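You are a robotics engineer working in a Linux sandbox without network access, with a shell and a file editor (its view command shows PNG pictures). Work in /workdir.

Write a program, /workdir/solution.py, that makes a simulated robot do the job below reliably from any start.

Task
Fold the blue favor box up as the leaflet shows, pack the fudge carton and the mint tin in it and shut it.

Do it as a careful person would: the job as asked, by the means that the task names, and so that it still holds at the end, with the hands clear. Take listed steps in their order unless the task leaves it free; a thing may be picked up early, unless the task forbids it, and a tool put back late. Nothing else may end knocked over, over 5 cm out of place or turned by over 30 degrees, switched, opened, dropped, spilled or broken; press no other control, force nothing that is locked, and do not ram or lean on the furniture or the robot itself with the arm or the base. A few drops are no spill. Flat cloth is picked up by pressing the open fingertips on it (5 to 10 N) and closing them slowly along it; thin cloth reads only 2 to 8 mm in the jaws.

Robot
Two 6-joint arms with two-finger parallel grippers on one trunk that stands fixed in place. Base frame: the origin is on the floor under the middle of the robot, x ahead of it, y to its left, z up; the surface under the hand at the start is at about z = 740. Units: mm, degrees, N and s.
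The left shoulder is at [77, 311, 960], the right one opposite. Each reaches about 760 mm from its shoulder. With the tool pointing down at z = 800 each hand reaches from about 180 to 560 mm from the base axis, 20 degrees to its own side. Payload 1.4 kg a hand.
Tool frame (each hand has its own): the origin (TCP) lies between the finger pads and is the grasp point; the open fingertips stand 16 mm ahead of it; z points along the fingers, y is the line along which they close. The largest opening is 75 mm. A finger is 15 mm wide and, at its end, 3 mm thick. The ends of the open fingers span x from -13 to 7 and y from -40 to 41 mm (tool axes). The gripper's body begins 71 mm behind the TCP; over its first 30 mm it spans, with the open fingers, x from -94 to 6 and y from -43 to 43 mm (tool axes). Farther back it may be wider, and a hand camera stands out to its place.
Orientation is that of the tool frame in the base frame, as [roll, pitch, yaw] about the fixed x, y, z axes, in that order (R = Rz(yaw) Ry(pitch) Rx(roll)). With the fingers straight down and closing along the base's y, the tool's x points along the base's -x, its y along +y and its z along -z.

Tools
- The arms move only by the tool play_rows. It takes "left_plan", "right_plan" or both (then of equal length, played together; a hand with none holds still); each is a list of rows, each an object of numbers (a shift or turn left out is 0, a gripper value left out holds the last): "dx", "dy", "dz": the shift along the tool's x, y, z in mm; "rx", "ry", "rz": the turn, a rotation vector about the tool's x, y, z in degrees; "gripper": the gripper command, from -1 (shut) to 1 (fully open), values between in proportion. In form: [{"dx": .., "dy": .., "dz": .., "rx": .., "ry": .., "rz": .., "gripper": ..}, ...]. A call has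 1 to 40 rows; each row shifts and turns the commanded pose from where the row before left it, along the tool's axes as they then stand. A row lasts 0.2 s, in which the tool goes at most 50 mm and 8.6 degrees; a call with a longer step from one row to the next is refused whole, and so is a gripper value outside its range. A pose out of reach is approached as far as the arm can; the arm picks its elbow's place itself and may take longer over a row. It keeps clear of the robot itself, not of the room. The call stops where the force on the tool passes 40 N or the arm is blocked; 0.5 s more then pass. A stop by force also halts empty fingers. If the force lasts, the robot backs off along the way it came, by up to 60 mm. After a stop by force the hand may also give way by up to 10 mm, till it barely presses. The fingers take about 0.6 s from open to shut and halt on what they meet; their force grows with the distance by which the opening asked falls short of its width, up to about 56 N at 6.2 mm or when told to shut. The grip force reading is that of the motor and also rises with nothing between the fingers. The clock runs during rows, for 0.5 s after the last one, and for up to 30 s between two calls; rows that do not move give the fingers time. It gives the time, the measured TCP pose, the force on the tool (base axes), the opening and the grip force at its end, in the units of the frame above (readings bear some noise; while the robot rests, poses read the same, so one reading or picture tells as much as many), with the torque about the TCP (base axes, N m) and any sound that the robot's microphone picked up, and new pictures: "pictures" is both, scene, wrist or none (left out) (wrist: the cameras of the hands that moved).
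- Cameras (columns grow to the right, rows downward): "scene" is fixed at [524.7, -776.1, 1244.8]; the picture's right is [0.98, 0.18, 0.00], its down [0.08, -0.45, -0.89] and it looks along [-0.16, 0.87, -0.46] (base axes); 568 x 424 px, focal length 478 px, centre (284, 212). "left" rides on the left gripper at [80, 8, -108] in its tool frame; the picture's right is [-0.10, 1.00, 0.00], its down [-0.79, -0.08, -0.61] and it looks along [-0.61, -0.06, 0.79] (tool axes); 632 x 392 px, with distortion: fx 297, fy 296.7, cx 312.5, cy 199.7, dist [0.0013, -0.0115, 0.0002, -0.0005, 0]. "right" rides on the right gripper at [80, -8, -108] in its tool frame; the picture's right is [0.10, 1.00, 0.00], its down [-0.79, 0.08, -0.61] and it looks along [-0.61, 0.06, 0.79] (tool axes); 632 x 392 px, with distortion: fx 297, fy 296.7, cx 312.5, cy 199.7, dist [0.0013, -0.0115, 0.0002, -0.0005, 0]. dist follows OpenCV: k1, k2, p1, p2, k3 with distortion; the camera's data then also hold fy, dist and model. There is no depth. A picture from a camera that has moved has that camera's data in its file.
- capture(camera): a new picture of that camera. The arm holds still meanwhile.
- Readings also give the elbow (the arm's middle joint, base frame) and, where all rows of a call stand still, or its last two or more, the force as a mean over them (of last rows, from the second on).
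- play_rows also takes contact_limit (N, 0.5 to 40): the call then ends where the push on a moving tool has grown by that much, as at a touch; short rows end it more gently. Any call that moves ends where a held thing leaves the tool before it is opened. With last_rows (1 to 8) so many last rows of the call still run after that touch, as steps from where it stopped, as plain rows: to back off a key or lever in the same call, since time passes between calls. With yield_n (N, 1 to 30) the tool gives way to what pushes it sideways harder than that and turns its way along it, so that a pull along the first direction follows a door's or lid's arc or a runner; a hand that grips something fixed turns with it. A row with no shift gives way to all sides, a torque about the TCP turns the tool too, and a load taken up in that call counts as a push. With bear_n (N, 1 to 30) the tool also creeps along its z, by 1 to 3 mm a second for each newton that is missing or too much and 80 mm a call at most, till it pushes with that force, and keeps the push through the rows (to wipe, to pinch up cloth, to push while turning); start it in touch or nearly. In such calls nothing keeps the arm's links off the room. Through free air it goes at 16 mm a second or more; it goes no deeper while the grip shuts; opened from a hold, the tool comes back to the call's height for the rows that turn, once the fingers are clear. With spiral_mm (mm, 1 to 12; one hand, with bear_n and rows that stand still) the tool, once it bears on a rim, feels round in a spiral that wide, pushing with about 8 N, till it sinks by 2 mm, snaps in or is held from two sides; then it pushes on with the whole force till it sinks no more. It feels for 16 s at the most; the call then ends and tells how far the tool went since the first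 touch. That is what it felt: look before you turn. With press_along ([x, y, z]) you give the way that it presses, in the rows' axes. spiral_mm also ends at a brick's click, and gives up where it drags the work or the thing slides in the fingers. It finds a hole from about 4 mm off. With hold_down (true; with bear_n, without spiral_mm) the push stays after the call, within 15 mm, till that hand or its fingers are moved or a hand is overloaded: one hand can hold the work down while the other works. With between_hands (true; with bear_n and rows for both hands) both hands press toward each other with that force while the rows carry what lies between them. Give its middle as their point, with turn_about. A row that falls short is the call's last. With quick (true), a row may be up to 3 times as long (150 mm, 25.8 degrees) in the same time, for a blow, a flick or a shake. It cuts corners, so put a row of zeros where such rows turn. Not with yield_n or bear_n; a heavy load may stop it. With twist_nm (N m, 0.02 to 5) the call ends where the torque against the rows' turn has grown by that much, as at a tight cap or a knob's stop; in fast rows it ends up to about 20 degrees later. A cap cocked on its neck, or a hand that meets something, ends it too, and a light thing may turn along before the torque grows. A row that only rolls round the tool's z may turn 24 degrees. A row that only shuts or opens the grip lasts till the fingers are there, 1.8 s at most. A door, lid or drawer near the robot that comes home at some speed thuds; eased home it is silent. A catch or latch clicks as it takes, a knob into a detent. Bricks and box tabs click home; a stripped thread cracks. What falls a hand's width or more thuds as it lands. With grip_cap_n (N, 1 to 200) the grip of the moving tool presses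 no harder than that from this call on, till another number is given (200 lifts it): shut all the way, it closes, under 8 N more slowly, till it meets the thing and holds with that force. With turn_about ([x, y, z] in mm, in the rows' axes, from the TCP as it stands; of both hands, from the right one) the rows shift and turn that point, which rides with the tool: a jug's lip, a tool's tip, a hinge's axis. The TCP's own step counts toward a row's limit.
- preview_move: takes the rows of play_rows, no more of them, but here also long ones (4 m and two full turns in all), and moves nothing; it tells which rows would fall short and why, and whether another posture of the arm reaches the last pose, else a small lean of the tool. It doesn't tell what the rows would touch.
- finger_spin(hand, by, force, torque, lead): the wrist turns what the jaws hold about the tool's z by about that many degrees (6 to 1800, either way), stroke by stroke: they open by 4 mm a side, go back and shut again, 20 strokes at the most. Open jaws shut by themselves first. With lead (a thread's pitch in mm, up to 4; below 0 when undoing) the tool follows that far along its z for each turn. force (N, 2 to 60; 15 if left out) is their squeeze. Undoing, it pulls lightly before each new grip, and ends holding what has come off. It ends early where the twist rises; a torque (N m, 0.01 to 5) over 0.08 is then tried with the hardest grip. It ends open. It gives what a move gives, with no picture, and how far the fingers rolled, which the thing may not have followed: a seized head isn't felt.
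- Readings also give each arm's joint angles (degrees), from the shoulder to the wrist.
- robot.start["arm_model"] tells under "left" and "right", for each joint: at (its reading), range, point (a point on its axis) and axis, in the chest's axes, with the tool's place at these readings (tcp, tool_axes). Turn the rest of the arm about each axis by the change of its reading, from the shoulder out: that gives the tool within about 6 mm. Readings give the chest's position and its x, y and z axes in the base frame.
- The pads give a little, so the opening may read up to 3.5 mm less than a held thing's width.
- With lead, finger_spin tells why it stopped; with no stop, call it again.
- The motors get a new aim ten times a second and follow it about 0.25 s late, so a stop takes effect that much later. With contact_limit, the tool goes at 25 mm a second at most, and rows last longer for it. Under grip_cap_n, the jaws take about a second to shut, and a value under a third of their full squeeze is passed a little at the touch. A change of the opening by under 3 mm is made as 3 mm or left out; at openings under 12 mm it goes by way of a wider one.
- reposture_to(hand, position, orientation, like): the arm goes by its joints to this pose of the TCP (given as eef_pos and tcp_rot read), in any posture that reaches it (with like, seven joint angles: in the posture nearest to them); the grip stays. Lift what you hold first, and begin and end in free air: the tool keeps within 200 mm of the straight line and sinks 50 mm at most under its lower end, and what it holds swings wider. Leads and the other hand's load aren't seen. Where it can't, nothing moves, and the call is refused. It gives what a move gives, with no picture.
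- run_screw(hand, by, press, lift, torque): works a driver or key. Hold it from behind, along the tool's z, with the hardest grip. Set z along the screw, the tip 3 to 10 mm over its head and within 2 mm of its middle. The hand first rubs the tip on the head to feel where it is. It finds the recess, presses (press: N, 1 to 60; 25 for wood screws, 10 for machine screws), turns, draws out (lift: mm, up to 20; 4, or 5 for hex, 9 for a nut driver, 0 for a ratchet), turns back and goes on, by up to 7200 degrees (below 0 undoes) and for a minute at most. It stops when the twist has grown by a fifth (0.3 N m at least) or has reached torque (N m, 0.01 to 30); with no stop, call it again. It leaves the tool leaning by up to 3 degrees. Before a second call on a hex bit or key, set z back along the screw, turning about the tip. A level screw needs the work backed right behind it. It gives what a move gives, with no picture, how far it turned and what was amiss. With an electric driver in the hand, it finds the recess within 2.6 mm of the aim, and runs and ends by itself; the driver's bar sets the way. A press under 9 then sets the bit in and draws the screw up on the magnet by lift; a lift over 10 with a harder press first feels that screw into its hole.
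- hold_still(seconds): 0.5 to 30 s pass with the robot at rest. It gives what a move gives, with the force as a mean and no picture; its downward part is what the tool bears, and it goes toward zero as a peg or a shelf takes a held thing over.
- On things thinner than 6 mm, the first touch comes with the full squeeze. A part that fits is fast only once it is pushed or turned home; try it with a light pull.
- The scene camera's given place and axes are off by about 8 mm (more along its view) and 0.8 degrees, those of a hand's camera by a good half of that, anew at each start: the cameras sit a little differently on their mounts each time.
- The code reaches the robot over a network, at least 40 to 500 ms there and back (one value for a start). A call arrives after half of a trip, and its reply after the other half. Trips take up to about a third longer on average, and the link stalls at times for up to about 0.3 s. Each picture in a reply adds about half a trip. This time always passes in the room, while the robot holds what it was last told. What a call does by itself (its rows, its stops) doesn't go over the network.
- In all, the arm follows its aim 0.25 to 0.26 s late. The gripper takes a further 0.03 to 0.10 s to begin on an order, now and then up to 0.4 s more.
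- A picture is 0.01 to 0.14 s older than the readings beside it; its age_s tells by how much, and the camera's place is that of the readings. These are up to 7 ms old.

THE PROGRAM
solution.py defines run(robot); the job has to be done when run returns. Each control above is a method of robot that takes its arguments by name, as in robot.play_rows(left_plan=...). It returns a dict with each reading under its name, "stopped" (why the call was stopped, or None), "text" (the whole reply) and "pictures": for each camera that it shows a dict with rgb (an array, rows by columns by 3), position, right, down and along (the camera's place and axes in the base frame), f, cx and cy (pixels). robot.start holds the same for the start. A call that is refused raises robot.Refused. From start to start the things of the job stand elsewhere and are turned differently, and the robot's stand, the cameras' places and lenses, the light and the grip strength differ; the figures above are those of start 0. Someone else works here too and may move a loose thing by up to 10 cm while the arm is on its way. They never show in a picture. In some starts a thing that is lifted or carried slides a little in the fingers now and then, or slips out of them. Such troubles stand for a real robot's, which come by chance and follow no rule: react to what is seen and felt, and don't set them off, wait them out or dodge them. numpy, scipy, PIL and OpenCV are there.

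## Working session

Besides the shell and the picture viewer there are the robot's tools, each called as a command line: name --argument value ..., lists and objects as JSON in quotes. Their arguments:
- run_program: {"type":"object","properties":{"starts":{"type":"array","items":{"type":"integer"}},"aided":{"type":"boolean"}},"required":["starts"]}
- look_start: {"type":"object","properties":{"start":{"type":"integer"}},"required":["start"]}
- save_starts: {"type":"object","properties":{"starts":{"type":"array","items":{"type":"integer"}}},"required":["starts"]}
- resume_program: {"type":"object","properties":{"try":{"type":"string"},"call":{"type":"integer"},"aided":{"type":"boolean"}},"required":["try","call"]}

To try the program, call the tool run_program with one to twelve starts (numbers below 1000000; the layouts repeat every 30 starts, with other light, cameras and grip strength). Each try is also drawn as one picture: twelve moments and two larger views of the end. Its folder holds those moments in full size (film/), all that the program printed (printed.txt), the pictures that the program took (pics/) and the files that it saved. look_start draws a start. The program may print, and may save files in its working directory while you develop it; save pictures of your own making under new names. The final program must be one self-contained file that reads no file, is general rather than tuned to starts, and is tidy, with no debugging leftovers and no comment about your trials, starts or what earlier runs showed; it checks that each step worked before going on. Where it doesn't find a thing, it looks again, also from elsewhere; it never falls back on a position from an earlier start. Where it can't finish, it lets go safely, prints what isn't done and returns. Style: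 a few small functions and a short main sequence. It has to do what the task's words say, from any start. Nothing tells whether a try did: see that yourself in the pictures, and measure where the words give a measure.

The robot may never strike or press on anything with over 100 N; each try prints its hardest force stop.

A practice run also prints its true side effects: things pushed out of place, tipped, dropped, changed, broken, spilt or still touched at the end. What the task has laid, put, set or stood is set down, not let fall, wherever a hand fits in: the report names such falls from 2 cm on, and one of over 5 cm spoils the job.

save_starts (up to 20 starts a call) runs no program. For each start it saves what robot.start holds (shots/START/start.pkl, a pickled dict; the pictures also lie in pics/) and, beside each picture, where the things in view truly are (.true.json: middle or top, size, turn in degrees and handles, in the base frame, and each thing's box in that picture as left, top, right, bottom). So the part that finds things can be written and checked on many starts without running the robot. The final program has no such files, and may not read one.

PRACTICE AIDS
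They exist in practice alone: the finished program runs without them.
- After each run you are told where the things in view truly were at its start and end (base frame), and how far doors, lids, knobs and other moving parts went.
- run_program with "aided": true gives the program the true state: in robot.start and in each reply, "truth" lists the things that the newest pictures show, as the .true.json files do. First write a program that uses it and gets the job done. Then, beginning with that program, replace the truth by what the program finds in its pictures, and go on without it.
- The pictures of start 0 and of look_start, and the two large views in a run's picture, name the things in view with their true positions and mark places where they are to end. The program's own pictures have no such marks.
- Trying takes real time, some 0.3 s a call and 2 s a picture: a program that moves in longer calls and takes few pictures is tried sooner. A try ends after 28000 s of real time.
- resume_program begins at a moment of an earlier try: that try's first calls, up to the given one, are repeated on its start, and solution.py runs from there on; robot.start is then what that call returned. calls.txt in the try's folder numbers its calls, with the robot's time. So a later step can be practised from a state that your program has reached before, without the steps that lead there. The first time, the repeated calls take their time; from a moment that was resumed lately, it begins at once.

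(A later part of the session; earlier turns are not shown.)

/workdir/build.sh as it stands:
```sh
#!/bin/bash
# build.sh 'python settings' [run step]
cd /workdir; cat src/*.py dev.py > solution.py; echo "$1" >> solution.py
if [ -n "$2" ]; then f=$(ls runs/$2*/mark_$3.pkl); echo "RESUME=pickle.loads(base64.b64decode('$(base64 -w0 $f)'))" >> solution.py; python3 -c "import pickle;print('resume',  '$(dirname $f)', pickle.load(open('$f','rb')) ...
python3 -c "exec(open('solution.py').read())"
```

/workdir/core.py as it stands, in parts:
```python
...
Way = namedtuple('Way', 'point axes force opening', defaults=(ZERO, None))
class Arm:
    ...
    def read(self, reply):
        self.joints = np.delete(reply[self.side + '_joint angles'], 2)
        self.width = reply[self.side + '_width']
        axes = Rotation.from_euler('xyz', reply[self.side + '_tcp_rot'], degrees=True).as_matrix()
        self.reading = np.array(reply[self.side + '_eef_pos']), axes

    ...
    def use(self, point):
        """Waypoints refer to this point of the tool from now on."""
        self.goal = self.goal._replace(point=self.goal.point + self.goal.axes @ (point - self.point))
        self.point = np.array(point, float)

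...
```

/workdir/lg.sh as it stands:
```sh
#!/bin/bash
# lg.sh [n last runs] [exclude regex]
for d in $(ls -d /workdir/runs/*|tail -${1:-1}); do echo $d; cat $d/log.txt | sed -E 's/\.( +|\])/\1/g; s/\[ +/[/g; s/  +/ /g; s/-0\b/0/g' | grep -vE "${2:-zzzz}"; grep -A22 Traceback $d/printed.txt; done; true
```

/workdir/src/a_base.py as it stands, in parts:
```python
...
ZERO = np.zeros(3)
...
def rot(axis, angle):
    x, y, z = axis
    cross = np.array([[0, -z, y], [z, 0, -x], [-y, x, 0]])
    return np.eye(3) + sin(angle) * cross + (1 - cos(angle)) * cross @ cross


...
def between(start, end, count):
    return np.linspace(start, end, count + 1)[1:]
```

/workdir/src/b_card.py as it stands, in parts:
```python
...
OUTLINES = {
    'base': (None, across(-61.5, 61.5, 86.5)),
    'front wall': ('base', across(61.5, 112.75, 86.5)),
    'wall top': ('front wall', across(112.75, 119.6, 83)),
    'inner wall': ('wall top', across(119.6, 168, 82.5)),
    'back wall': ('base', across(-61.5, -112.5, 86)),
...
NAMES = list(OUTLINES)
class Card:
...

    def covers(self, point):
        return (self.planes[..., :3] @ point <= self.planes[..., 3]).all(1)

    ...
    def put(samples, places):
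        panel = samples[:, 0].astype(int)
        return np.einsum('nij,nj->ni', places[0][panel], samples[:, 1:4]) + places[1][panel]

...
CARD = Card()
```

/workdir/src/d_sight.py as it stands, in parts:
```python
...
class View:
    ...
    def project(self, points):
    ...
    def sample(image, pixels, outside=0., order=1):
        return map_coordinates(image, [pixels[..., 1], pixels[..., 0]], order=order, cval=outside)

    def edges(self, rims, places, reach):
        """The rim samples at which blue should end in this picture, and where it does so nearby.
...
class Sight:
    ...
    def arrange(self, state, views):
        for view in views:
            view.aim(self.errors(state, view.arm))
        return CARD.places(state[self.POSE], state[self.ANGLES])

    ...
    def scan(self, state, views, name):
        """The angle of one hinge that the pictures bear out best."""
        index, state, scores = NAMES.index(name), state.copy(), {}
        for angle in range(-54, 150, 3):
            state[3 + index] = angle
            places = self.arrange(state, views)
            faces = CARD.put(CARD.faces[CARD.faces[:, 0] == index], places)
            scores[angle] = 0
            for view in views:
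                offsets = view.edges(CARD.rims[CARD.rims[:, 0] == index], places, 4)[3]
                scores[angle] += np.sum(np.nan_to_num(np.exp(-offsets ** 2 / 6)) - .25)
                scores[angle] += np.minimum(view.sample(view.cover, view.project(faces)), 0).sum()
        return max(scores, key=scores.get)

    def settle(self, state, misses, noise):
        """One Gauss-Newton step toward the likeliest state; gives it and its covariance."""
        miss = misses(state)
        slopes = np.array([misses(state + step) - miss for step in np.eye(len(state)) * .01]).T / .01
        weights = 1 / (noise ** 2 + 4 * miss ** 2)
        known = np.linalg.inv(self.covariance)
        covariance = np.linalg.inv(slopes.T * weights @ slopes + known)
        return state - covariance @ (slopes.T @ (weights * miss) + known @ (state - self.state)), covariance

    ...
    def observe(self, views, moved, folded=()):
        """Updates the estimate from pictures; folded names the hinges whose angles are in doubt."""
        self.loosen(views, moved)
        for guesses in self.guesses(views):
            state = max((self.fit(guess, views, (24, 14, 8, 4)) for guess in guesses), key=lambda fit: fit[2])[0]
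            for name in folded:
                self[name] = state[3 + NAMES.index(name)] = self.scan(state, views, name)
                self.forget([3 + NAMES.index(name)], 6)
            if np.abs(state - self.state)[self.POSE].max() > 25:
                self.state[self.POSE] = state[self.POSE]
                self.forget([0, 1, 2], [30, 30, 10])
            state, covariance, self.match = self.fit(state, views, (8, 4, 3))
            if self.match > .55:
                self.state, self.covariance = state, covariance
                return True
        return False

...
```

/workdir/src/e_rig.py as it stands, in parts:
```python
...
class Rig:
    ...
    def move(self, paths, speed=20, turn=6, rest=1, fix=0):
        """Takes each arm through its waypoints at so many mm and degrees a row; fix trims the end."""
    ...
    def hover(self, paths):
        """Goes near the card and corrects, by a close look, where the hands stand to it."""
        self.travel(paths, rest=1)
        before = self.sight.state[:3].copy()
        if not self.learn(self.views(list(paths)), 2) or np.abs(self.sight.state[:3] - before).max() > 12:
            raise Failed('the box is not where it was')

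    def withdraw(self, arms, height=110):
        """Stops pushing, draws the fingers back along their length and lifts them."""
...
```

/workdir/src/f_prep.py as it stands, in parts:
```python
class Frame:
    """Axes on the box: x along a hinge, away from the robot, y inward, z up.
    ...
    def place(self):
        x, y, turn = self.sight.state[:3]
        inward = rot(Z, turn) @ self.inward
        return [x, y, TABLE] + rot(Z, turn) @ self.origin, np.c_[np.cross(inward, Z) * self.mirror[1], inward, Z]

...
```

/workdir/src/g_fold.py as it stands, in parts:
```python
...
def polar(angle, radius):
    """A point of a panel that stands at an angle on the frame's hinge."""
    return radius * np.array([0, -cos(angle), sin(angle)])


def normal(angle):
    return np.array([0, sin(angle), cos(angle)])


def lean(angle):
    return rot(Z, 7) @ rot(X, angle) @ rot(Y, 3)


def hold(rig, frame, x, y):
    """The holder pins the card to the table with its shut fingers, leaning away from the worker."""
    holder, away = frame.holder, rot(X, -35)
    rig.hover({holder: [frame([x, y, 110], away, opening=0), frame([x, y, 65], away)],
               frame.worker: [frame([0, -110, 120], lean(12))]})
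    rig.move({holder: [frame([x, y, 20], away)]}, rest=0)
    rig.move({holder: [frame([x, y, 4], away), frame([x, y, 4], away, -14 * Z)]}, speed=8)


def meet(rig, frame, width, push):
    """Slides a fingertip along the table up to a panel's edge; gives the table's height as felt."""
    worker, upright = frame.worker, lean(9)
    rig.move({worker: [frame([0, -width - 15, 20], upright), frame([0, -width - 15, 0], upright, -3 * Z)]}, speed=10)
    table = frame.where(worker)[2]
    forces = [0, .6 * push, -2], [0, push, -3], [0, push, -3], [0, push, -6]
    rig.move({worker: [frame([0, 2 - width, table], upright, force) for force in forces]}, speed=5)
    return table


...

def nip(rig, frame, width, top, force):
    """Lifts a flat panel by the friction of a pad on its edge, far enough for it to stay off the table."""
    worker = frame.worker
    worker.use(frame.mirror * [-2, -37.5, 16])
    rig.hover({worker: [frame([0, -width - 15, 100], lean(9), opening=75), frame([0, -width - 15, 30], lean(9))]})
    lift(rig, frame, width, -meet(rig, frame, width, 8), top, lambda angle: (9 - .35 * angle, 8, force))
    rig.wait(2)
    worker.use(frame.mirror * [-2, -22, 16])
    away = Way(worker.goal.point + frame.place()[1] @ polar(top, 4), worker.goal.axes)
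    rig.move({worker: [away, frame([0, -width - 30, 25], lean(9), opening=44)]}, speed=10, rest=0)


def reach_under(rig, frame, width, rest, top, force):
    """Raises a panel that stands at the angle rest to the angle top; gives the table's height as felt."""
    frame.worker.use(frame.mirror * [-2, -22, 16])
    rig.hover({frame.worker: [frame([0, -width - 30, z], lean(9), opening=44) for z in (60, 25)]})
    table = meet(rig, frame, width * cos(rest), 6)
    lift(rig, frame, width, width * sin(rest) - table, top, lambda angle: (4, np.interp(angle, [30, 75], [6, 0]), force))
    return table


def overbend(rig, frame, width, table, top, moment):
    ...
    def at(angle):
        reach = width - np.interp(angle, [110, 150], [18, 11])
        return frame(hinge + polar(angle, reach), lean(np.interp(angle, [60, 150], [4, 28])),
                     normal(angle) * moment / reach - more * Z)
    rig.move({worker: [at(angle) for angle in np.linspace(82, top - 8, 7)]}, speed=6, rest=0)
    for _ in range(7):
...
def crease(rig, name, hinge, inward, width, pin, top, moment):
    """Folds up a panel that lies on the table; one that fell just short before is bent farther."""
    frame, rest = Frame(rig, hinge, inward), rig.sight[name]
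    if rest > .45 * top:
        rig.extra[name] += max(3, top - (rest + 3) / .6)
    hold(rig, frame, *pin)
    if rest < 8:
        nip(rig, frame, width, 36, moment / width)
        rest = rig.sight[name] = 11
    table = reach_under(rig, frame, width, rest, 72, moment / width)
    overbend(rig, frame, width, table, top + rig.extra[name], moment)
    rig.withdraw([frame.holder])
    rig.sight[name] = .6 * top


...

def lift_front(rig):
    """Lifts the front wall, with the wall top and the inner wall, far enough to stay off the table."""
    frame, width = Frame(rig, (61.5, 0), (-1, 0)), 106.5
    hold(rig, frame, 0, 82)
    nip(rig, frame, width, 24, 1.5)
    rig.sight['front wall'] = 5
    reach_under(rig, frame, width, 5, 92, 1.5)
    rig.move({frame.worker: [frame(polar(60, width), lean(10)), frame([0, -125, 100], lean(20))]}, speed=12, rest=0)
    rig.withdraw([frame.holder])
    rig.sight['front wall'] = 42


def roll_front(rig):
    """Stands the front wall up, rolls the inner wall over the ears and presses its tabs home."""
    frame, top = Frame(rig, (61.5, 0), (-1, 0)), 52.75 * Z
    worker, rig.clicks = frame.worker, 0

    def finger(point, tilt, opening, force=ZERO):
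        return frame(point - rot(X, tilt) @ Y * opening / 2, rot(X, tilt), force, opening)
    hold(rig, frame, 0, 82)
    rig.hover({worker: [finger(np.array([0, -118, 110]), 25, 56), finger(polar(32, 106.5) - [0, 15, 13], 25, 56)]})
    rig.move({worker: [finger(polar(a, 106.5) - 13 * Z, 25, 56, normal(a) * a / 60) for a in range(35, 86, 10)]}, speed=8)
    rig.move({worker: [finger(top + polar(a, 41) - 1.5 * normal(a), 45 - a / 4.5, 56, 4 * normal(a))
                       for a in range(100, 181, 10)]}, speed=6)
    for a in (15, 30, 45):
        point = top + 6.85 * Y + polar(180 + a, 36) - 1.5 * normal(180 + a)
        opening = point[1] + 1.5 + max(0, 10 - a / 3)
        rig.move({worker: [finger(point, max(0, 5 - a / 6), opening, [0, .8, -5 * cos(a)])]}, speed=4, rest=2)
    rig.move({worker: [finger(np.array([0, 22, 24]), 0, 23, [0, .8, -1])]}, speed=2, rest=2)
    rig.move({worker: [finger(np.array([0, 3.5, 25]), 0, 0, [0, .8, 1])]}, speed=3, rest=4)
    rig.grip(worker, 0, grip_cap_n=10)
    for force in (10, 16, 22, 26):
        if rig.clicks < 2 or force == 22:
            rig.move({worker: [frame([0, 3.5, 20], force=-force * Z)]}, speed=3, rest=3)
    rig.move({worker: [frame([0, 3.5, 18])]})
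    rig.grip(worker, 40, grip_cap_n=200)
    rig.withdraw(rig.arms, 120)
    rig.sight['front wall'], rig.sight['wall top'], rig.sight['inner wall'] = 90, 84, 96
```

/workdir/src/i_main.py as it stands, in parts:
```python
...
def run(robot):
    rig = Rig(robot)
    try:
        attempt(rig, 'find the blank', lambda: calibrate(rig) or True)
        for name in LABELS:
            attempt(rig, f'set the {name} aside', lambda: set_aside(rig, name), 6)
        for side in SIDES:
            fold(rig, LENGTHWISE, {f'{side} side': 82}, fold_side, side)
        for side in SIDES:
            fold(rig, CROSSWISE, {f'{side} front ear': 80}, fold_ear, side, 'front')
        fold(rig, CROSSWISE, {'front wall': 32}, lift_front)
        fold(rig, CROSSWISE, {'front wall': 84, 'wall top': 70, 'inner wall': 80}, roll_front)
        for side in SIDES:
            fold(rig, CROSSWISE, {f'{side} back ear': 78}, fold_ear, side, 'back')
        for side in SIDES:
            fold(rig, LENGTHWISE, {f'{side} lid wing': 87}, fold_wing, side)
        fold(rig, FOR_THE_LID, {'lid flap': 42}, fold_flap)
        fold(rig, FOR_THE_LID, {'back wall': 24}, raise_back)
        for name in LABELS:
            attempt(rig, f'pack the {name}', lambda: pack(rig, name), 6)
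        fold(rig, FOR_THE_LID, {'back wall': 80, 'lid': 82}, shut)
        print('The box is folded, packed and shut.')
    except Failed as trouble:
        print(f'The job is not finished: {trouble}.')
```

resume_program --try "runs/071_start22" --call 126 --aided true

```text
start 22: the program ran to its end; ended at 578 s after 122 calls; force stops 0; side effects: none; picture: runs/072_start22/film.png
truly, at the start (base frame, mm): blue favor box middle [394.0, -85.0, 741.0], turned 134.0 degrees; fudge carton middle [442.0, 228.0, 749.0], turned 127.0 degrees; blue favor box inside top [393.0, -86.0, 743.0], turned 134.0 degrees; mint tin middle [460.0, -410.0, 749.0], turned 97.0 degrees; blue favor box right side middle [316.0, -5.0, 741.0], turned to -0.0 degrees (shut 90.0, open 0.0); blue favor box right front ear middle [379.0, 56.0, 741.0], turned to -0.0 degrees (shut 90.0, open 0.0); blue favor box right back ear middle [254.0, -65.0, 741.0], turned to 0.0 degrees (shut 90.0, open 0.0); blue favor box lid middle [273.0, -203.0, 741.0], turned to -0.0 degrees (shut 90.0, open 0.0); blue favor box back wall middle [331.0, -146.0, 741.0], turned to -0.0 degrees (shut 90.0, open 0.0); blue favor box right lid wing middle [201.0, -133.0, 741.0], turned to 0.0 degrees (shut 90.0, open 0.0); blue favor box front wall middle [457.0, -24.0, 741.0], turned to -0.0 degrees (shut 90.0, open 0.0); blue favor box wall top middle [478.0, -4.0, 741.0], turned to -0.0 degrees (shut 90.0, open 0.0); blue favor box lid flap middle [217.0, -257.0, 741.0], turned to 0.0 degrees (shut 90.0, open 0.0); blue favor box left lid wing middle [340.0, -277.0, 741.0], turned to 0.0 degrees (shut 90.0, open 0.0); blue favor box left back ear middle [410.0, -226.0, 741.0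], turned to 0.0 degrees (shut 90.0, open 0.0); blue favor box inner wall middle [498.0, 15.0, 741.0], turned to -0.0 degrees (shut 90.0, open 0.0)
truly, at the end (base frame, mm): blue favor box middle [352.0, 81.0, 741.0], turned -179.0 degrees; fudge carton middle [342.0, 414.0, 749.0], turned 180.0 degrees; blue favor box inside top [353.0, 79.0, 743.0], turned -179.0 degrees; mint tin middle [460.0, -410.0, 749.0], turned 97.0 degrees; blue favor box inner wall middle [350.0, 226.0, 742.0], turned to -0.7 degrees (shut 90.0, open 0.0); blue favor box back wall middle [354.0, -6.0, 742.0], turned to 0.1 degrees (shut 90.0, open 0.0); blue favor box wall top middle [351.0, 197.0, 742.0], turned to -1.0 degrees (shut 90.0, open 0.0); blue favor box left back ear middle [448.0, -3.0, 767.0], turned to -13.0 degrees (shut 90.0, open 0.0); blue favor box right side middle [266.0, 80.0, 767.0], turned to 89.6 degrees (shut 90.0, open 0.0); blue favor box right back ear middle [251.0, -2.0, 767.0], turned to -34.4 degrees (shut 90.0, open 0.0); blue favor box left side middle [440.0, 83.0, 767.0], turned to 87.8 degrees (shut 90.0, open 0.0); blue favor box front wall middle [351.0, 168.0, 742.0], turned to 0.9 degrees (shut 90.0, open 0.0); blue favor box right front ear middle [294.0, 139.0, 767.0], turned to 89.1 degrees (shut 90.0, open 0.0); blue favor box left front ear middle [410.0, 141.0, 768.0], turned to 88.3 degrees (shut 90.0, open 0.0); blue favor box lid middle [355.0, -88.0, 742.0], turned to -0.1 degrees (shut 90.0, open 0.0); blue favor box right lid wing middle [255.0, -92.0, 742.0], turned to 0.1 degrees (shut 90.0, open 0.0)
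truly, parts that move: blue favor box right side turns from 90 (shut) to 0 (open) degrees: -0 at the start, -0 to 157 on the way, 89.6 at the end; blue favor box right front ear turns from 90 (shut) to 0 (open) degrees: -0 at the start, -62.6 to 150.2 on the way, 89.1 at the end; blue favor box right back ear turns from 90 (shut) to 0 (open) degrees: 0 at the start, -65.8 to 0.3 on the way, -34.4 at the end; blue favor box lid turns from 90 (shut) to 0 (open) degrees: -0 at the start, -0.1 to 0.5 on the way, -0.1 at the end; blue favor box back wall turns from 90 (shut) to 0 (open) degrees: -0 at the start, -0.4 to 1 on the way, 0.1 at the end; blue favor box right lid wing turns from 90 (shut) to 0 (open) degrees: 0 at the start, 0 to 0.1 on the way, 0.1 at the end; blue favor box front wall turns from 90 (shut) to 0 (open) degrees: -0 at the start, -0 to 14.6 on the way, 0.9 at the end; blue favor box wall top turns from 90 (shut) to 0 (open) degrees: -0 at the start, -1 to 13.9 on the way, -1 at the end
The job is not finished: could not fold the front wall.
```

```bash
cd /workdir; ./lg.sh 1
```

```text
/workdir/runs/072_start22
== 6 fold the left front ear call 126 t 0
 #128 step lr ok 0.80 [469 -5 2] err [-9 2 0] lfe=-10/-10 rbe=-16/-35 1s
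 #131 carry l ok 0.82 [469 -6 2] err [-9 1 0] rbe=-16/-35 0s
 #140 bring lr ok 0.75 [375 67 68] err [-11 3 0] rbe=-22/-35 1s
 #143 carry l ok 0.67 [376 67 68] err [-10 3 0] rbe=-27/-35 0s
 #152 bring lr ok 0.84 [345 82 91] err [-9 2 0] 1s
 #154 hold rl ok 0.85 [344 82 91] err [-10 2 0] 1s
 157 fold_ear:12 l[93 -104 68] d[-2 0 -2] w65 ls=84 lfe=-10 lbe=-13 rs=89 rfe=-33 rbe=-35
 #158 fold_ear l ok 0.67 [344 82 91] err [-10 2 0] 0s
 160 fold_ear:13 l[94 -101 34] d[-1 2 -1] w65
 161 fold_ear:14 l[68 -101 38] d[0 -1 3] w2 ls=89 lfe=24
 162 fold_ear:15 l[62 -19 35] d[-2 -1 0] w2 lfe=149
 164 fold_ear:17 l[40 -60 37] d[-2 -2 2] w2 lfe=89
 166 fold_ear:19 l[42 -59 110] d[0 -1 0] w30 r[2 118 109] d[2 -1 -1] w0
 #168 step lr ok 0.82 [345 83 91] err [-9 2 0] lfe=86/88 1s
== 7 fold the right front ear call 168 t 398
 #170 step lr ok 0.81 [345 83 91] err [-9 2 0] rfe=-31/-33 1s
 #172 hold rl ok 0.79 [345 83 91] err [-9 2 0] 1s
 175 fold_ear:12 l[-110 -95 69] d[-2 -3 -1] w64
 #176 fold_ear l ok 0.73 [345 83 91] err [-9 2 0] 0s
 178 fold_ear:13 l[-108 -94 34] d[0 -2 -1] w64
 179 fold_ear:14 l[-67 -101 37] d[4 -7 2] w2 rfe=26
 180 fold_ear:15 l[-63 -16 36] d[5 7 1] w2 rfe=150
 182 fold_ear:17 l[-39 -57 36] d[9 1 1] w2 rfe=91
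 184 fold_ear:19 l[-45 -61 109] d[2 -3 -1] w30 r[2 118 110] d[3 -1 0] w0
 #186 step lr ok 0.81 [344 84 91] err [-9 2 0] rfe=89/89 1s
== 8 fold the front wall call 186 t 454
 #188 step lr ok 0.76 [344 84 91] err [-9 2 0] fw=13/0 1s
 #190 hold rl ok 0.88 [344 84 91] err [-9 2 0] 1s
 193 nip:4 l[-2 -120 30] d[-2 1 0] w75
 #194 nip l ok 0.60 [344 85 91] err [-9 3 0] 0s
 195 meet:3 l[-1 -122 -2] d[-1 0 -2] w75
 196 meet:6 l[5 -102 -2] d[5 2 0] w75
 197 lift:16 l[6 -101 11] d[6 1 1] w75 fw=4 wt=3 iw=3
 198 lift:16 l[5 -99 21] d[5 0 -1] w75 fw=6 wt=7 iw=6
 199 lift:16 l[5 -95 33] d[5 1 -1] w75 fw=9 wt=11 iw=10
 200 lift:16 l[6 -91 40] d[6 1 -1] w75 wt=14 iw=13
 202 nip:9 l[2 -139 28] d[2 -2 3] w44 fw=0 wt=0 iw=0
 #204 reach_under l ok 0.71 [343 85 91] err [-10 4 0] 0s
 205 meet:3 l[-2 -121 -2] d[-2 0 -2] w44
 206 meet:6 l[0 -103 -2] d[0 1 0] w45
 207 lift:16 l[2 -102 9] d[2 -1 -1] w45 fw=4 wt=2 iw=2
 208 lift:16 l[2 -99 22] d[2 -1 0] w45 fw=7 wt=6 iw=5
 209 lift:16 l[1 -96 32] d[1 -1 -1] w45 fw=10 wt=9 iw=8
 210 lift:16 l[2 -91 42] d[2 -2 -3] w45 fw=13 wt=12 iw=11
 211 lift:16 l[2 -60 53] d[2 23 -2] w44 fw=1 wt=-1 iw=0
 212 lift:16 l[3 -40 56] d[3 19 1] w44
 213 lift:16 l[2 -23 59] d[2 16 2] w44
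 214 lift:16 l[0 -7 63] d[0 14 3] w44
 215 lift:16 l[0 8 66] d[0 13 3] w44
 216 lift_front:7 l[2 -128 101] d[2 -3 1] w44
 217 lift_front:8 r[2 109 111] d[1 -2 1] w0
 #219 step lr ok 0.76 [344 84 91] err [-9 3 0] fw=10/1 1s
 #221 hold rl ok 0.87 [344 84 91] err [-9 3 0] 1s
 224 nip:4 l[-5 -121 29] d[-5 0 -1] w75
 #225 nip l ok 0.62 [344 85 91] err [-9 3 0] 0s
 226 meet:3 l[-2 -123 -2] d[-2 -1 -2] w75
 227 meet:6 l[5 -102 -2] d[5 2 0] w75
 228 lift:16 l[6 -101 10] d[6 0 1] w75 fw=5 wt=2 iw=2
 229 lift:16 l[6 -99 22] d[6 0 0] w75 fw=7 wt=6 iw=6
 230 lift:16 l[6 -95 33] d[6 1 0] w75 fw=10 wt=10 iw=10
 231 lift:16 l[6 -92 38] d[6 0 -1] w75 wt=13 iw=12
 233 nip:9 l[1 -139 26] d[1 -3 1] w44 fw=1 wt=-1 iw=0
 #235 reach_under l ok 0.75 [343 85 91] err [-10 4 0] 0s
 236 meet:3 l[-2 -121 -2] d[-2 0 -2] w44 rfe=89
 237 meet:6 l[1 -102 -2] d[1 2 0] w45
 238 lift:16 l[1 -101 10] d[1 0 0] w45 fw=5 wt=2 iw=1
 239 lift:16 l[2 -99 22] d[2 -1 0] w45 fw=8 wt=5 iw=4
 240 lift:16 l[1 -95 32] d[1 -1 -1] w45 fw=11 wt=8 iw=8
 241 lift:16 l[1 -90 44] d[1 -1 -1] w45 fw=15 wt=12 iw=11
 242 lift:16 l[-2 -61 54] d[-2 21 -1] w44 fw=1 wt=-1 iw=-1
 243 lift:16 l[2 -41 57] d[2 19 1] w44
 244 lift:16 l[1 -23 60] d[1 16 2] w44
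 245 lift:16 l[1 -7 64] d[1 14 3] w44
 246 lift:16 l[0 8 67] d[0 13 2] w44
 247 lift_front:7 l[1 -127 101] d[1 -2 1] w44
 248 lift_front:8 r[1 110 111] d[0 -2 1] w0
END call 248 t 577.4 pics 20
```

```bash
cd /workdir; cat runs/038_start0/log.txt | sed -E 's/box([0-9]+,-?[0-9]+),74[12]/b\1/; s/\.( +|\])/\1/g; s/\[ +/[/g; s/  +/ /g' | head -24; grep -n "def raise_chain" -A8 runs/038_start0/solution.py;  grep -n "def nip" -A10 runs/038_start0/solution.py
```

```text
gripped 2.2 l[79 -95 35] F[-1 -1 4] b349,81,89,0 ls=86 rs=86 lfe=25 rfe=-11
ear 50 l[61 -84 33] F[-6 -3 3] b349,81,89,0 ls=91 rs=86 lfe=50 rfe=-11
ear 100 l[54 -54 33] F[5 2 2] b349,81,89,0 ls=92 rs=86 lfe=100 rfe=-11
ear 150 l[71 -28 35] F[4 1 3] b349,81,89,0 ls=92 rs=86 lfe=150 rfe=-11
held l[72 -27 35] F[3 2 1] b349,81,89,0 ls=92 rs=86 lfe=151 rfe=-11
free l[53 -59 96] F[-0 -1 -3] b349,81,89,0 ls=88 rs=86 lfe=90 rfe=-11
gripped 2.0 l[-78 -89 38] F[3 2 -3] box346,83,743,-269,2 ls=88 rs=85 lfe=89 rfe=24
ear 50 l[-63 -81 31] F[-4 -3 3] b346,83,-269,0 ls=88 rs=90 lfe=89 rfe=50
ear 100 l[-55 -53 32] F[-5 -3 3] b346,83,-269,0 ls=88 rs=90 lfe=89 rfe=99
ear 150 l[-70 -27 33] F[2 5 2] b346,83,-269,0 ls=88 rs=89 lfe=89 rfe=149
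held l[-70 -27 33] F[3 4 1] b346,83,-269,0 ls=88 rs=89 lfe=89 rfe=150
free l[-48 -57 99] F[0 0 -2] b346,83,-269,0 ls=88 rs=86 lfe=89 rfe=89
ears b346,83,-269,0 ls=88 rs=86 lfe=89 rfe=89 fw=0 wt=-0 iw=-0
MARK ears 92 t 206.7
in l[-5 -103 -1] F[-5 -11 6] b346,83,-269,0 fw=-0 wt=-0 iw=-0
nip l[-3 -85 44] F[-6 -12 4] b346,80,-270,0 fw=7 wt=23 iw=15
off l[-3 -125 22] F[0 1 2] b346,80,-270,0 fw=-0 wt=6 iw=-1
in l[-4 -101 -1] F[-5 -8 4] b346,80,-270,0 fw=-0 wt=5 iw=-2
chain 12 l[-2 -99 17] F[-0 -7 -2] b346,80,-270,0 fw=3 wt=12 iw=4
chain 24 l[1 -93 36] F[-0 -5 -3] b346,80,-270,0 fw=9 wt=17 iw=8
chain 36 l[0 -84 54] F[-0 -4 -3] b346,80,-270,0 fw=18 wt=20 iw=10
chain 48 l[0 -72 70] F[-0 -4 -3] b346,80,-270,0 fw=29 wt=20 iw=10
chain 60 l[-0 -54 80] F[-4 -6 2] b346,80,-270,0 fw=34 wt=28 iw=14
chain 72 l[-1 -29 83] F[-5 -6 2] b346,80,-270,0 fw=36 wt=51 iw=14
182:def raise_chain(g,f,W,N):
183-    r=106.5; nip(g,f,W,r,N,26,1/260); meet(g,f,W,r,6); g.say('in',f,[W],N)
184-    for a in (12,24,36,48,60,72,84): g.go({W:[f(polar(a,r-a*a/300)-5*Z,lean(6-min(a,30)*.3),polar(a,-np.interp(a,[15,45],[6,0]))+normal(a)*(1+a/30))]},v=10,still=0); g.say(f'chain {a}',f,[W],N)
185-    g.go({W:[f(polar(50,r+10),lean(10)),f([0,-125,70],lean(20))]},v=12,still=0); g.say('off',f,[W],N)
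186-def carry(g,c1,yaw1):
187-    for _ in range(4):
188-        c,B=g.box(); yaw=heading(B[:,0]); turn=wrap(yaw1-yaw); shift=np.r_[c1,TABLE]-c; best=None
189-        if abs(turn)<6 and np.linalg.norm(shift)<15: return
190-        for A in (g.L,g.R):
163:def nip(g,f,W,r,N,top=36,curl=0):
164-    W.use(f.S@[-6,-22,16])
165-    g.go({W:[f([0,-r-17,100],lean(6))]},v=40,w=8,grip={W:44},still=0)
166-    meet(g,f,W,r,10); g.say('in',f,[W],N)
167-    g.go({W:[f(polar(a,r-curl*a*a),lean(6-a*(.7 if curl else .45)),polar(a,-10)+(2+a/10)*50/r*normal(a)) for a in np.linspace(top/4,top,4)]},v=10,still=8); g.say('nip',f,[W],N)
168-    g.go({W:[f(polar(top,r+4),lean(-5)),f([0,-r-17,25],lean(6))]},v=10,still=0); g.say('off',f,[W],N)
169-def sweep(g,f,W,r,top,N,extra=0):
170-    meet(g,f,W,r,6); g.say('in',f,[W],N); d=11
171-    def at(a,more=0):
172-        return f(polar(a,r)-d*Z if a<90 else polar(a,r-d),lean(np.interp(a,[60,150],[4,28])),polar(a,-np.interp(a,[30,75],[6,0]))+normal(a)*((30+1.7*a)/(r if a<90 else r-d)+more))
173-    for a in np.linspace(25,top,7): g.go({W:[at(a-8),at(a)]},v=8,still=0); g.say(f'push {a:.0f}',f,[W],N)
```

```bash
cd /workdir; python3 - <<'E'
p='src/g_fold.py'; s=open(p).read()
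s=s.replace("def nip(rig, frame, width, top, force):","def nip(rig, frame, width, top, stance):")
s=s.replace("-meet(rig, frame, width, 8), top, lambda angle: (9 - .35 * angle, 8, force))","-meet(rig, frame, width, 8), top, stance)")
s=s.replace("nip(rig, frame, width, 36, moment / width)","nip(rig, frame, width, 36, lambda angle: (9 - .35 * angle, 8, moment / width))")
s=s.replace("nip(rig, frame, width, 24, 1.5)","nip(rig, frame, width, 32, lambda angle: (9 - .8 * angle, 9.5, 1.5))")
s=s.replace("rig.sight['front wall'] = 5\n","rig.sight['wall top'] = 10\n")
open(p,'w').write(s)
p='src/d_sight.py'; s=open(p).read()
a=s.index("        index, state, scores = NAMES"); b=s.index("    def settle")
s=s[:a]+'''        index, state, scores = NAMES.index(name), state.copy(), {}
        faces, rims = (samples[np.isin(samples[:, 0], CARD.carried(name))] for samples in (CARD.faces, CARD.rims))
        for angle in range(-54, 150, 3):
            state[3 + index] = angle
            places, scores[angle] = self.arrange(state, views), 0
            for view in views:
                scores[angle] += np.sum(np.nan_to_num(np.exp(-view.edges(rims, places, 4)[3] ** 2 / 6)) - .25)
                scores[angle] += np.minimum(view.sample(view.cover, view.project(CARD.put(faces, places))), 0).sum()
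        return max(scores, key=scores.get)

'''+s[b:]
open(p,'w').write(s)
p='src/b_card.py'; s=open(p).read()
s=s.replace('''    def covers(self''','''    def carried(self, name):
        """The numbers of a panel and of all that hang on it."""
        return sum((self.carried(child) for child in NAMES if OUTLINES[child][0] == name), [NAMES.index(name)])

    def covers(self''')
open(p,'w').write(s)
E
./build.sh "VERB=2; STOP=9; KEEP=1; TRIES=2; WATCH=('nip','lift','meet','roll_front','lift_front')" 072 8
```

```text
resume runs/072_start22 186
```

resume_program --try "runs/072_start22" --call 186 --aided true

```text
start 22: the program ran to its end; ended at 548 s after 47 calls; force stops 0; side effects: none; picture: runs/073_start22/film.png
truly, at the start (base frame, mm): blue favor box middle [394.0, -85.0, 741.0], turned 134.0 degrees; fudge carton middle [442.0, 228.0, 749.0], turned 127.0 degrees; blue favor box inside top [393.0, -86.0, 743.0], turned 134.0 degrees; mint tin middle [460.0, -410.0, 749.0], turned 97.0 degrees; blue favor box right side middle [316.0, -5.0, 741.0], turned to -0.0 degrees (shut 90.0, open 0.0); blue favor box right front ear middle [379.0, 56.0, 741.0], turned to -0.0 degrees (shut 90.0, open 0.0); blue favor box right back ear middle [254.0, -65.0, 741.0], turned to 0.0 degrees (shut 90.0, open 0.0); blue favor box lid middle [273.0, -203.0, 741.0], turned to -0.0 degrees (shut 90.0, open 0.0); blue favor box back wall middle [331.0, -146.0, 741.0], turned to -0.0 degrees (shut 90.0, open 0.0); blue favor box right lid wing middle [201.0, -133.0, 741.0], turned to 0.0 degrees (shut 90.0, open 0.0); blue favor box front wall middle [457.0, -24.0, 741.0], turned to -0.0 degrees (shut 90.0, open 0.0); blue favor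 box wall top middle [478.0, -4.0, 741.0], turned to -0.0 degrees (shut 90.0, open 0.0); blue favor box lid flap middle [217.0, -257.0, 741.0], turned to 0.0 degrees (shut 90.0, open 0.0); blue favor box left lid wing middle [340.0, -277.0, 741.0], turned to 0.0 degrees (shut 90.0, open 0.0); blue favor box left back ear middle [410.0, -226.0, 741.0], turned to 0.0 degrees (shut 90.0, open 0.0); blue favor box inner wall middle [498.0, 15.0, 741.0], turned to -0.0 degrees (shut 90.0, open 0.0)
truly, at the end (base frame, mm): blue favor box middle [331.0, 36.0, 741.0], turned -179.0 degrees; fudge carton middle [342.0, 414.0, 749.0], turned 180.0 degrees; blue favor box inside top [331.0, 34.0, 743.0], turned -179.0 degrees; mint tin middle [460.0, -410.0, 749.0], turned 97.0 degrees; blue favor box back wall middle [333.0, -51.0, 742.0], turned to 0.0 degrees (shut 90.0, open 0.0); blue favor box right side middle [244.0, 34.0, 767.0], turned to 89.7 degrees (shut 90.0, open 0.0); blue favor box right back ear middle [230.0, -48.0, 767.0], turned to -34.5 degrees (shut 90.0, open 0.0); blue favor box left side middle [419.0, 38.0, 767.0], turned to 87.4 degrees (shut 90.0, open 0.0); blue favor box inner wall middle [329.0, 158.0, 789.0], turned to 3.3 degrees (shut 90.0, open 0.0); blue favor box right front ear middle [273.0, 94.0, 767.0], turned to 88.7 degrees (shut 90.0, open 0.0); blue favor box left back ear middle [427.0, -48.0, 767.0], turned to -13.1 degrees (shut 90.0, open 0.0); blue favor box left front ear middle [388.0, 96.0, 768.0], turned to 88.2 degrees (shut 90.0, open 0.0); blue favor box front wall middle [329.0, 122.0, 751.0], turned to 20.9 degrees (shut 90.0, open 0.0); blue favor box wall top middle [329.0, 147.0, 763.0], turned to 43.3 degrees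 (shut 90.0, open 0.0); blue favor box lid middle [334.0, -133.0, 742.0], turned to -0.0 degrees (shut 90.0, open 0.0); blue favor box right lid wing middle [234.0, -138.0, 742.0], turned to 0.1 degrees (shut 90.0, open 0.0)
truly, parts that move: blue favor box right side turns from 90 (shut) to 0 (open) degrees: -0 at the start, -0 to 92.9 on the way, 89.7 at the end; blue favor box right front ear turns from 90 (shut) to 0 (open) degrees: -0 at the start, -33.4 to 150.1 on the way, 88.7 at the end; blue favor box right back ear turns from 90 (shut) to 0 (open) degrees: 0 at the start, -34.7 to 0 on the way, -34.5 at the end; blue favor box lid turns from 90 (shut) to 0 (open) degrees: -0 at the start, -0.1 to 0.5 on the way, -0 at the end; blue favor box back wall turns from 90 (shut) to 0 (open) degrees: -0 at the start, -0.4 to 1 on the way, 0 at the end; blue favor box right lid wing turns from 90 (shut) to 0 (open) degrees: 0 at the start, 0 to 0.1 on the way, 0.1 at the end; blue favor box front wall turns from 90 (shut) to 0 (open) degrees: -0 at the start, -0.1 to 52.5 on the way, 20.9 at the end; blue favor box wall top turns from 90 (shut) to 0 (open) degrees: -0 at the start, -0 to 79.1 on the way, 43.3 at the end
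Trouble while trying to fold the front wall: the box is not where it was
The job is not finished: could not fold the front wall.
```

```bash
cd /workdir; ./lg.sh 1
```

```text
/workdir/runs/073_start22
== 8 fold the front wall call 186 t 0
 #188 step lr ok 0.81 [345 85 91] err [-8 3 0] fw=1/0 1s
 #190 hold rl ok 0.88 [345 85 90] err [-8 3 -1] 1s
 193 nip:4 l[-3 -121 29] d[-3 1 -1] w75 ls=88 lfe=89 lbe=-13 rs=90 rfe=89 rbe=-34
 #194 nip l ok 0.63 [344 86 90] err [-9 3 -1] 0s
 195 meet:3 l[-1 -122 -2] d[-1 0 -2] w75
 196 meet:6 l[2 -102 -2] d[2 2 0] w75
 197 lift:16 l[2 -101 10] d[2 1 0] w75 fw=4 wt=3 iw=2
 198 lift:16 l[3 -98 22] d[3 1 -1] w75 fw=5 wt=8 iw=7
 199 lift:16 l[2 -92 34] d[2 2 1] w75 fw=8 wt=14 iw=13
 200 lift:16 l[3 -77 44] d[3 10 -1] w75 fw=0 wt=43 iw=15
 202 nip:9 l[3 -140 27] d[3 -3 2] w44 wt=21 iw=2
 #204 reach_under l ok 0.79 [343 84 91] err [-10 2 0] 0s
 205 meet:3 l[0 -121 -1] d[0 0 -1] w44 wt=10 iw=0
 206 meet:6 l[1 -101 -2] d[1 3 0] w45 wt=16
 207 lift:16 l[2 -95 14] d[2 4 4] w45 wt=29 iw=6
 208 lift:16 l[2 -89 23] d[2 5 1] w45 wt=37 iw=10
 209 lift:16 l[2 -79 32] d[2 6 0] w45 fw=2 wt=44 iw=13
 210 lift:16 l[3 -67 40] d[3 8 0] w44 wt=57
 211 lift:16 l[3 -54 44] d[3 8 -1] w44 fw=8 wt=67
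 212 lift:16 l[2 -44 49] d[2 4 0] w44 fw=14 wt=74
 213 lift:16 l[2 -36 53] d[2 1 -1] w44 fw=20 wt=78
 214 lift:16 l[2 -26 59] d[2 -1 0] w44 fw=30
 215 lift:16 l[0 -16 64] d[0 -2 2] w44 fw=39 iw=11
 216 lift:16 l[0 -3 69] d[0 -1 2] w44 fw=48
 217 lift:16 l[0 4 71] d[0 -1 2] w44 fw=52
 218 lift_front:7 l[1 -126 101] d[1 -1 1] w44 fw=23 wt=44 iw=3
 219 lift_front:8 r[1 106 112] d[0 -3 2] w0
 #221 step lr ok 0.81 [344 84 90] err [-9 2 0] fw=28/23 wt=21/44 1s
 #223 hold rl ok 0.72 [345 84 90] err [-8 2 0] wt=32/44 1s
 226 nip:4 l[-2 -120 30] d[-2 1 0] w75
 #227 nip l FAIL 0.47 [345 84 90] err [-8 2 0] wt=32/44 2s
 TROUBLE #227 the box is not where it was ['step:1140', 'lift_front:969', 'nip:876']
END call 233 t 548.3 pics 7
```

```bash
cd /workdir; cat runs/045_start0/log.txt | sed -E 's/box([0-9]+,-?[0-9]+),74[12]/b\1/; s/\.( +|\])/\1/g; s/\[ +/[/g; s/  +/ /g' | head -22; python3 - <<'E'
p='src/g_fold.py'; s=open(p).read()
s=s.replace('''    worker.use(frame.mirror * [-2, -22, 16])
    away = Way(worker.goal.point + frame.place()[1] @ polar(top, 4), worker.goal.axes)
    rig.move({worker: [away, frame([0, -width - 30, 25], lean(9), opening=44)]}, speed=10, rest=0)
''','''    away = Way(worker.goal.point + frame.place()[1] @ polar(top, 4), worker.goal.axes)
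    rig.move({worker: [away, frame([0, -width - 20, 35], lean(9))]}, speed=10, rest=0)
''')
s=s.replace('''    worker.use(frame.mirror * [-2, -37.5, 16])
    rig.hover({worker: [frame([0, -width - 15, 100], lean(9), opening=75), frame([0, -width - 15, 30], lean(9))]})
''','')
s=s.replace('''    frame.worker.use(frame.mirror * [-2, -22, 16])
    rig.hover({frame.worker: [frame([0, -width - 30, z], lean(9), opening=44) for z in (60, 25)]})
''','')
s=s.replace('''    """Slides a fingertip along the table up to a panel's edge; gives the table's height as felt."""
    worker, upright = frame.worker, lean(9)
''','''    """Slides the outer fingertip along the table up to a panel's edge; gives the table's height as felt."""
    worker, upright = frame.worker, lean(9)
    worker.use(frame.mirror * [-2, -37.5, 16])
    rig.hover({worker: [frame([0, -width - 15, 45], upright, opening=75), frame([0, -width - 15, 30], upright)]})
''')
s=s.replace('''                     normal(angle) * moment / reach - more * Z)
''','''                     normal(angle) * moment / reach - more * Z, 44)
    worker.use(frame.mirror * [-2, -22, 16])
''')
s=s.replace("frame.worker: [frame([0, -110, 120], lean(12))]})","frame.worker: [frame([0, -110, 120], lean(12), opening=75)]})")
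a=s.index("def lift_front"); b=s.index("    for a in (15, 30, 45):")
s=s[:a]+'''def on_inner_wall(front, top, reach):
    """A point so far beyond the front wall's upper edge, for these angles of that wall and of what follows it."""
    return 1.5 * Z + polar(front, 51.25) + polar(front + top, reach)


def lift_front(rig):
    """Lifts the front wall, with the wall top and the inner wall, far enough to stay off the table."""
    frame, width = Frame(rig, (61.5, 0), (-1, 0)), 106.5
    hold(rig, frame, 0, 82)
    if on_inner_wall(rig.sight['front wall'], rig.sight['wall top'], 55)[2] < 10:
        nip(rig, frame, width, 30, lambda angle: (9 - .8 * angle, 9, 1.5))
        rig.sight['wall top'] = 15
    reach_under(rig, frame, width, 7, 70, 1.5)
    rig.move({frame.worker: [frame(polar(50, width), lean(10)), frame([0, -125, 100], lean(20))]}, speed=12, rest=0)
    rig.withdraw([frame.holder])
    rig.sight['front wall'], rig.sight['wall top'] = 15, 35


def roll_front(rig):
    """Stands the front wall up, rolls the inner wall over the ears and presses its tabs home."""
    frame, top = Frame(rig, (61.5, 0), (-1, 0)), 52.75 * Z
    worker, rig.clicks, start = frame.worker, 0, (rig.sight['front wall'], rig.sight['wall top'] + rig.sight['inner wall'])

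    def finger(point, tilt, opening, force=ZERO):
        return frame(point - rot(X, tilt) @ Y * opening / 2, rot(X, tilt), force, opening)

    def behind(front, rest, push, out=1.5):
        angle = front + rest
        point = on_inner_wall(front, rest, 41) - (out + max(0, 16 - angle / 4)) * normal(angle)
        return finger(point, np.interp(angle, [90, 180], [25, 5]), 56, push * normal(angle))
    hold(rig, frame, 0, 82)
    rig.hover({worker: [finger(np.array([0, -125, 110]), 25, 56), behind(*start, 0, 20)]})
    upright = 90, max(start[1], 20)
    rig.move({worker: [behind(*angles, 1.5) for angles in np.linspace(start, upright, 7)]}, speed=8)
    rig.move({worker: [behind(*angles, 4) for angles in between(upright, (90, 90), 7)]}, speed=6)
'''+s[b:]
open(p,'w').write(s)
p='src/i_main.py'; s=open(p).read()
s=s.replace("{'front wall': 32}","{'front wall': 0, 'wall top': 22}"); open(p,'w').write(s)
p='src/d_sight.py'; s=open(p).read()
s=s.replace("for name in folded:","for name in [*folded, *folded][:2 * len(folded) - 1 + (len(folded) > 1)]:")
s=s.replace("for name in [*folded, *folded][:2 * len(folded) - 1 + (len(folded) > 1)]:","for name in list(folded) * min(2, len(folded)):")
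open(p,'w').write(s)
E
./build.sh "VERB=2; STOP=9; KEEP=1; TRIES=2; WATCH=('nip','lift','meet','roll_front','lift_front')" 072 8
```

```text
low w56 I[-105 40] l[-4 -130 28] g[-131 32] E[-0 1] b347,80,-270,0 ls=86 rs=86 fw=42 wt=1 iw=1
up 45 w56 I[-73 63] l[2 -98 51] g[-101 50] E[0 -0] b347,80,-270,0 ls=86 rs=86 fw=47 wt=1 iw=1
up 65 w56 I[-40 85] l[2 -65 72] g[-70 72] E[-1 2] b347,80,-270,0 ls=86 rs=86 fw=66 wt=2 iw=2
up 85 w56 I[-7 92] l[4 -33 80] g[-35 81] E[1 1] b347,80,-270,0 ls=86 rs=86 fw=86 wt=3 iw=2
over 20 w56 I[14 90] l[3 -12 80] g[-14 82] E[4 -2] b347,80,-270,0 ls=86 rs=86 fw=90 wt=14 iw=12
over 40 w56 I[25 84] l[3 -1 76] g[-2 77] E[3 -3] b347,80,-270,0 ls=86 rs=86 fw=91 wt=31 iw=13
over 60 w56 I[35 71] l[2 8 66] g[7 69] E[2 -5] b346,80,-270,0 ls=86 rs=86 fw=91 wt=52 iw=13
over 80 w56 I[39 59] l[3 12 55] g[12 58] E[1 -5] b346,80,-270,0 ls=87 rs=87 fw=91 wt=72 iw=13
over 90 w56 I[39 53] l[2 11 50] g[13 52] E[1 -6] b346,80,-270,0 ls=88 rs=88 fw=91 wt=78 iw=15
down 15 w48 I[40 45] l[2 16 44] g[18 44] E[2 -7] b346,80,-270,0 ls=88 rs=88 fw=91 wt=80 iw=26
down 30 w41 I[40 35] l[1 20 35] g[19 36] E[1 -6] b346,80,-270,0 ls=89 rs=89 fw=91 wt=89 iw=30
down 45 w35 I[33 27] l[2 16 27] g[16 28] E[1 -4] b346,80,-270,0 ls=90 rs=90 fw=91 wt=94 iw=40
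lost
near w23 I[21 23] l[3 10 23] g[10 24] E[1 0] b347,80,-270,0 ls=90 rs=90 fw=90 wt=97 iw=58
pinch w8 I[8 26] l[3 4 26] g[4 25] E[1 1] b347,80,-270,0 ls=88 rs=89 fw=90 wt=70 iw=110
cap 14.4 w9 I[9 26] l[2 4 26] g[4 25] E[1 1] b347,80,-270,0 ls=88 rs=89 fw=90 wt=71 iw=110
SOUND heard: click, click
press 10 w9 I[7 22] l[2 2 22] g[4 20] E[0 -11] b347,80,-270,0 ls=89 rs=89 fw=90 wt=80 iw=100
press 22 w9 I[6 6] l[3 2 6] g[4 20] E[-0 -14] b347,80,-270,0 ls=89 rs=89 fw=90 wt=84 iw=97
open w40 I[22 7] l[3 2 7] g[4 18] E[-0 6] b347,80,-270,0 ls=89 rs=89 fw=90 wt=83 iw=96
rolled b347,80,-270,0 ls=89 rs=89 fw=90 wt=83 iw=96
MARK rolled 134 t 283.2
resume runs/072_start22 186
```

resume_program --try "runs/072_start22" --call 186 --aided true

```text
start 22: the program ran to its end; ended at 597 s after 65 calls; force stops 0; side effects: none; picture: runs/074_start22/film.png
truly, at the start (base frame, mm): blue favor box middle [394.0, -85.0, 741.0], turned 134.0 degrees; fudge carton middle [442.0, 228.0, 749.0], turned 127.0 degrees; blue favor box inside top [393.0, -86.0, 743.0], turned 134.0 degrees; mint tin middle [460.0, -410.0, 749.0], turned 97.0 degrees; blue favor box right side middle [316.0, -5.0, 741.0], turned to -0.0 degrees (shut 90.0, open 0.0); blue favor box right front ear middle [379.0, 56.0, 741.0], turned to -0.0 degrees (shut 90.0, open 0.0); blue favor box right back ear middle [254.0, -65.0, 741.0], turned to 0.0 degrees (shut 90.0, open 0.0); blue favor box lid middle [273.0, -203.0, 741.0], turned to -0.0 degrees (shut 90.0, open 0.0); blue favor box back wall middle [331.0, -146.0, 741.0], turned to -0.0 degrees (shut 90.0, open 0.0); blue favor box right lid wing middle [201.0, -133.0, 741.0], turned to 0.0 degrees (shut 90.0, open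 0.0); blue favor box front wall middle [457.0, -24.0, 741.0], turned to -0.0 degrees (shut 90.0, open 0.0); blue favor box wall top middle [478.0, -4.0, 741.0], turned to -0.0 degrees (shut 90.0, open 0.0); blue favor box lid flap middle [217.0, -257.0, 741.0], turned to 0.0 degrees (shut 90.0, open 0.0); blue favor box left lid wing middle [340.0, -277.0, 741.0], turned to 0.0 degrees (shut 90.0, open 0.0); blue favor box left back ear middle [410.0, -226.0, 741.0], turned to 0.0 degrees (shut 90.0, open 0.0); blue favor box inner wall middle [498.0, 15.0, 741.0], turned to -0.0 degrees (shut 90.0, open 0.0)
truly, at the end (base frame, mm): blue favor box middle [353.0, 83.0, 741.0], turned -180.0 degrees; fudge carton middle [342.0, 414.0, 749.0], turned 180.0 degrees; blue favor box inside top [353.0, 81.0, 743.0], turned -180.0 degrees; mint tin middle [460.0, -410.0, 749.0], turned 97.0 degrees; blue favor box inner wall middle [352.0, 213.0, 777.0], turned to 3.1 degrees (shut 90.0, open 0.0); blue favor box back wall middle [354.0, -4.0, 742.0], turned to 0.0 degrees (shut 90.0, open 0.0); blue favor box right back ear middle [251.0, 0.0, 767.0], turned to -34.4 degrees (shut 90.0, open 0.0); blue favor box right side middle [266.0, 82.0, 767.0], turned to 89.7 degrees (shut 90.0, open 0.0); blue favor box left back ear middle [448.0, -2.0, 767.0], turned to -13.8 degrees (shut 90.0, open 0.0); blue favor box wall top middle [352.0, 197.0, 753.0], turned to 43.4 degrees (shut 90.0, open 0.0); blue favor box left side middle [440.0, 84.0, 767.0], turned to 87.9 degrees (shut 90.0, open 0.0); blue favor box right front ear middle [295.0, 141.0, 767.0], turned to 89.1 degrees (shut 90.0, open 0.0); blue favor box lid middle [354.0, -86.0, 742.0], turned to -0.0 degrees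 (shut 90.0, open 0.0); blue favor box front wall middle [352.0, 170.0, 746.0], turned to 10.0 degrees (shut 90.0, open 0.0); blue favor box left front ear middle [411.0, 142.0, 768.0], turned to 88.7 degrees (shut 90.0, open 0.0); blue favor box right lid wing middle [254.0, -90.0, 742.0], turned to 0.1 degrees (shut 90.0, open 0.0)
truly, parts that move: blue favor box right side turns from 90 (shut) to 0 (open) degrees: -0 at the start, -0 to 89.7 on the way, 89.7 at the end; blue favor box right front ear turns from 90 (shut) to 0 (open) degrees: -0 at the start, -0 to 89.2 on the way, 89.1 at the end; blue favor box right back ear turns from 90 (shut) to 0 (open) degrees: 0 at the start, -34.5 to 0 on the way, -34.4 at the end; blue favor box lid turns from 90 (shut) to 0 (open) degrees: -0 at the start, -0 to 0.2 on the way, -0 at the end; blue favor box back wall turns from 90 (shut) to 0 (open) degrees: -0 at the start, -0 to 0.1 on the way, 0 at the end; blue favor box right lid wing turns from 90 (shut) to 0 (open) degrees: 0 at the start, 0 to 0.1 on the way, 0.1 at the end; blue favor box front wall turns from 90 (shut) to 0 (open) degrees: -0 at the start, -0.1 to 35.9 on the way, 10 at the end; blue favor box wall top turns from 90 (shut) to 0 (open) degrees: -0 at the start, -0 to 82.4 on the way, 43.4 at the end
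Trouble while trying to fold the front wall and the wall top and the inner wall: the box is not where it was
The job is not finished: could not fold the front wall and the wall top and the inner wall.
```

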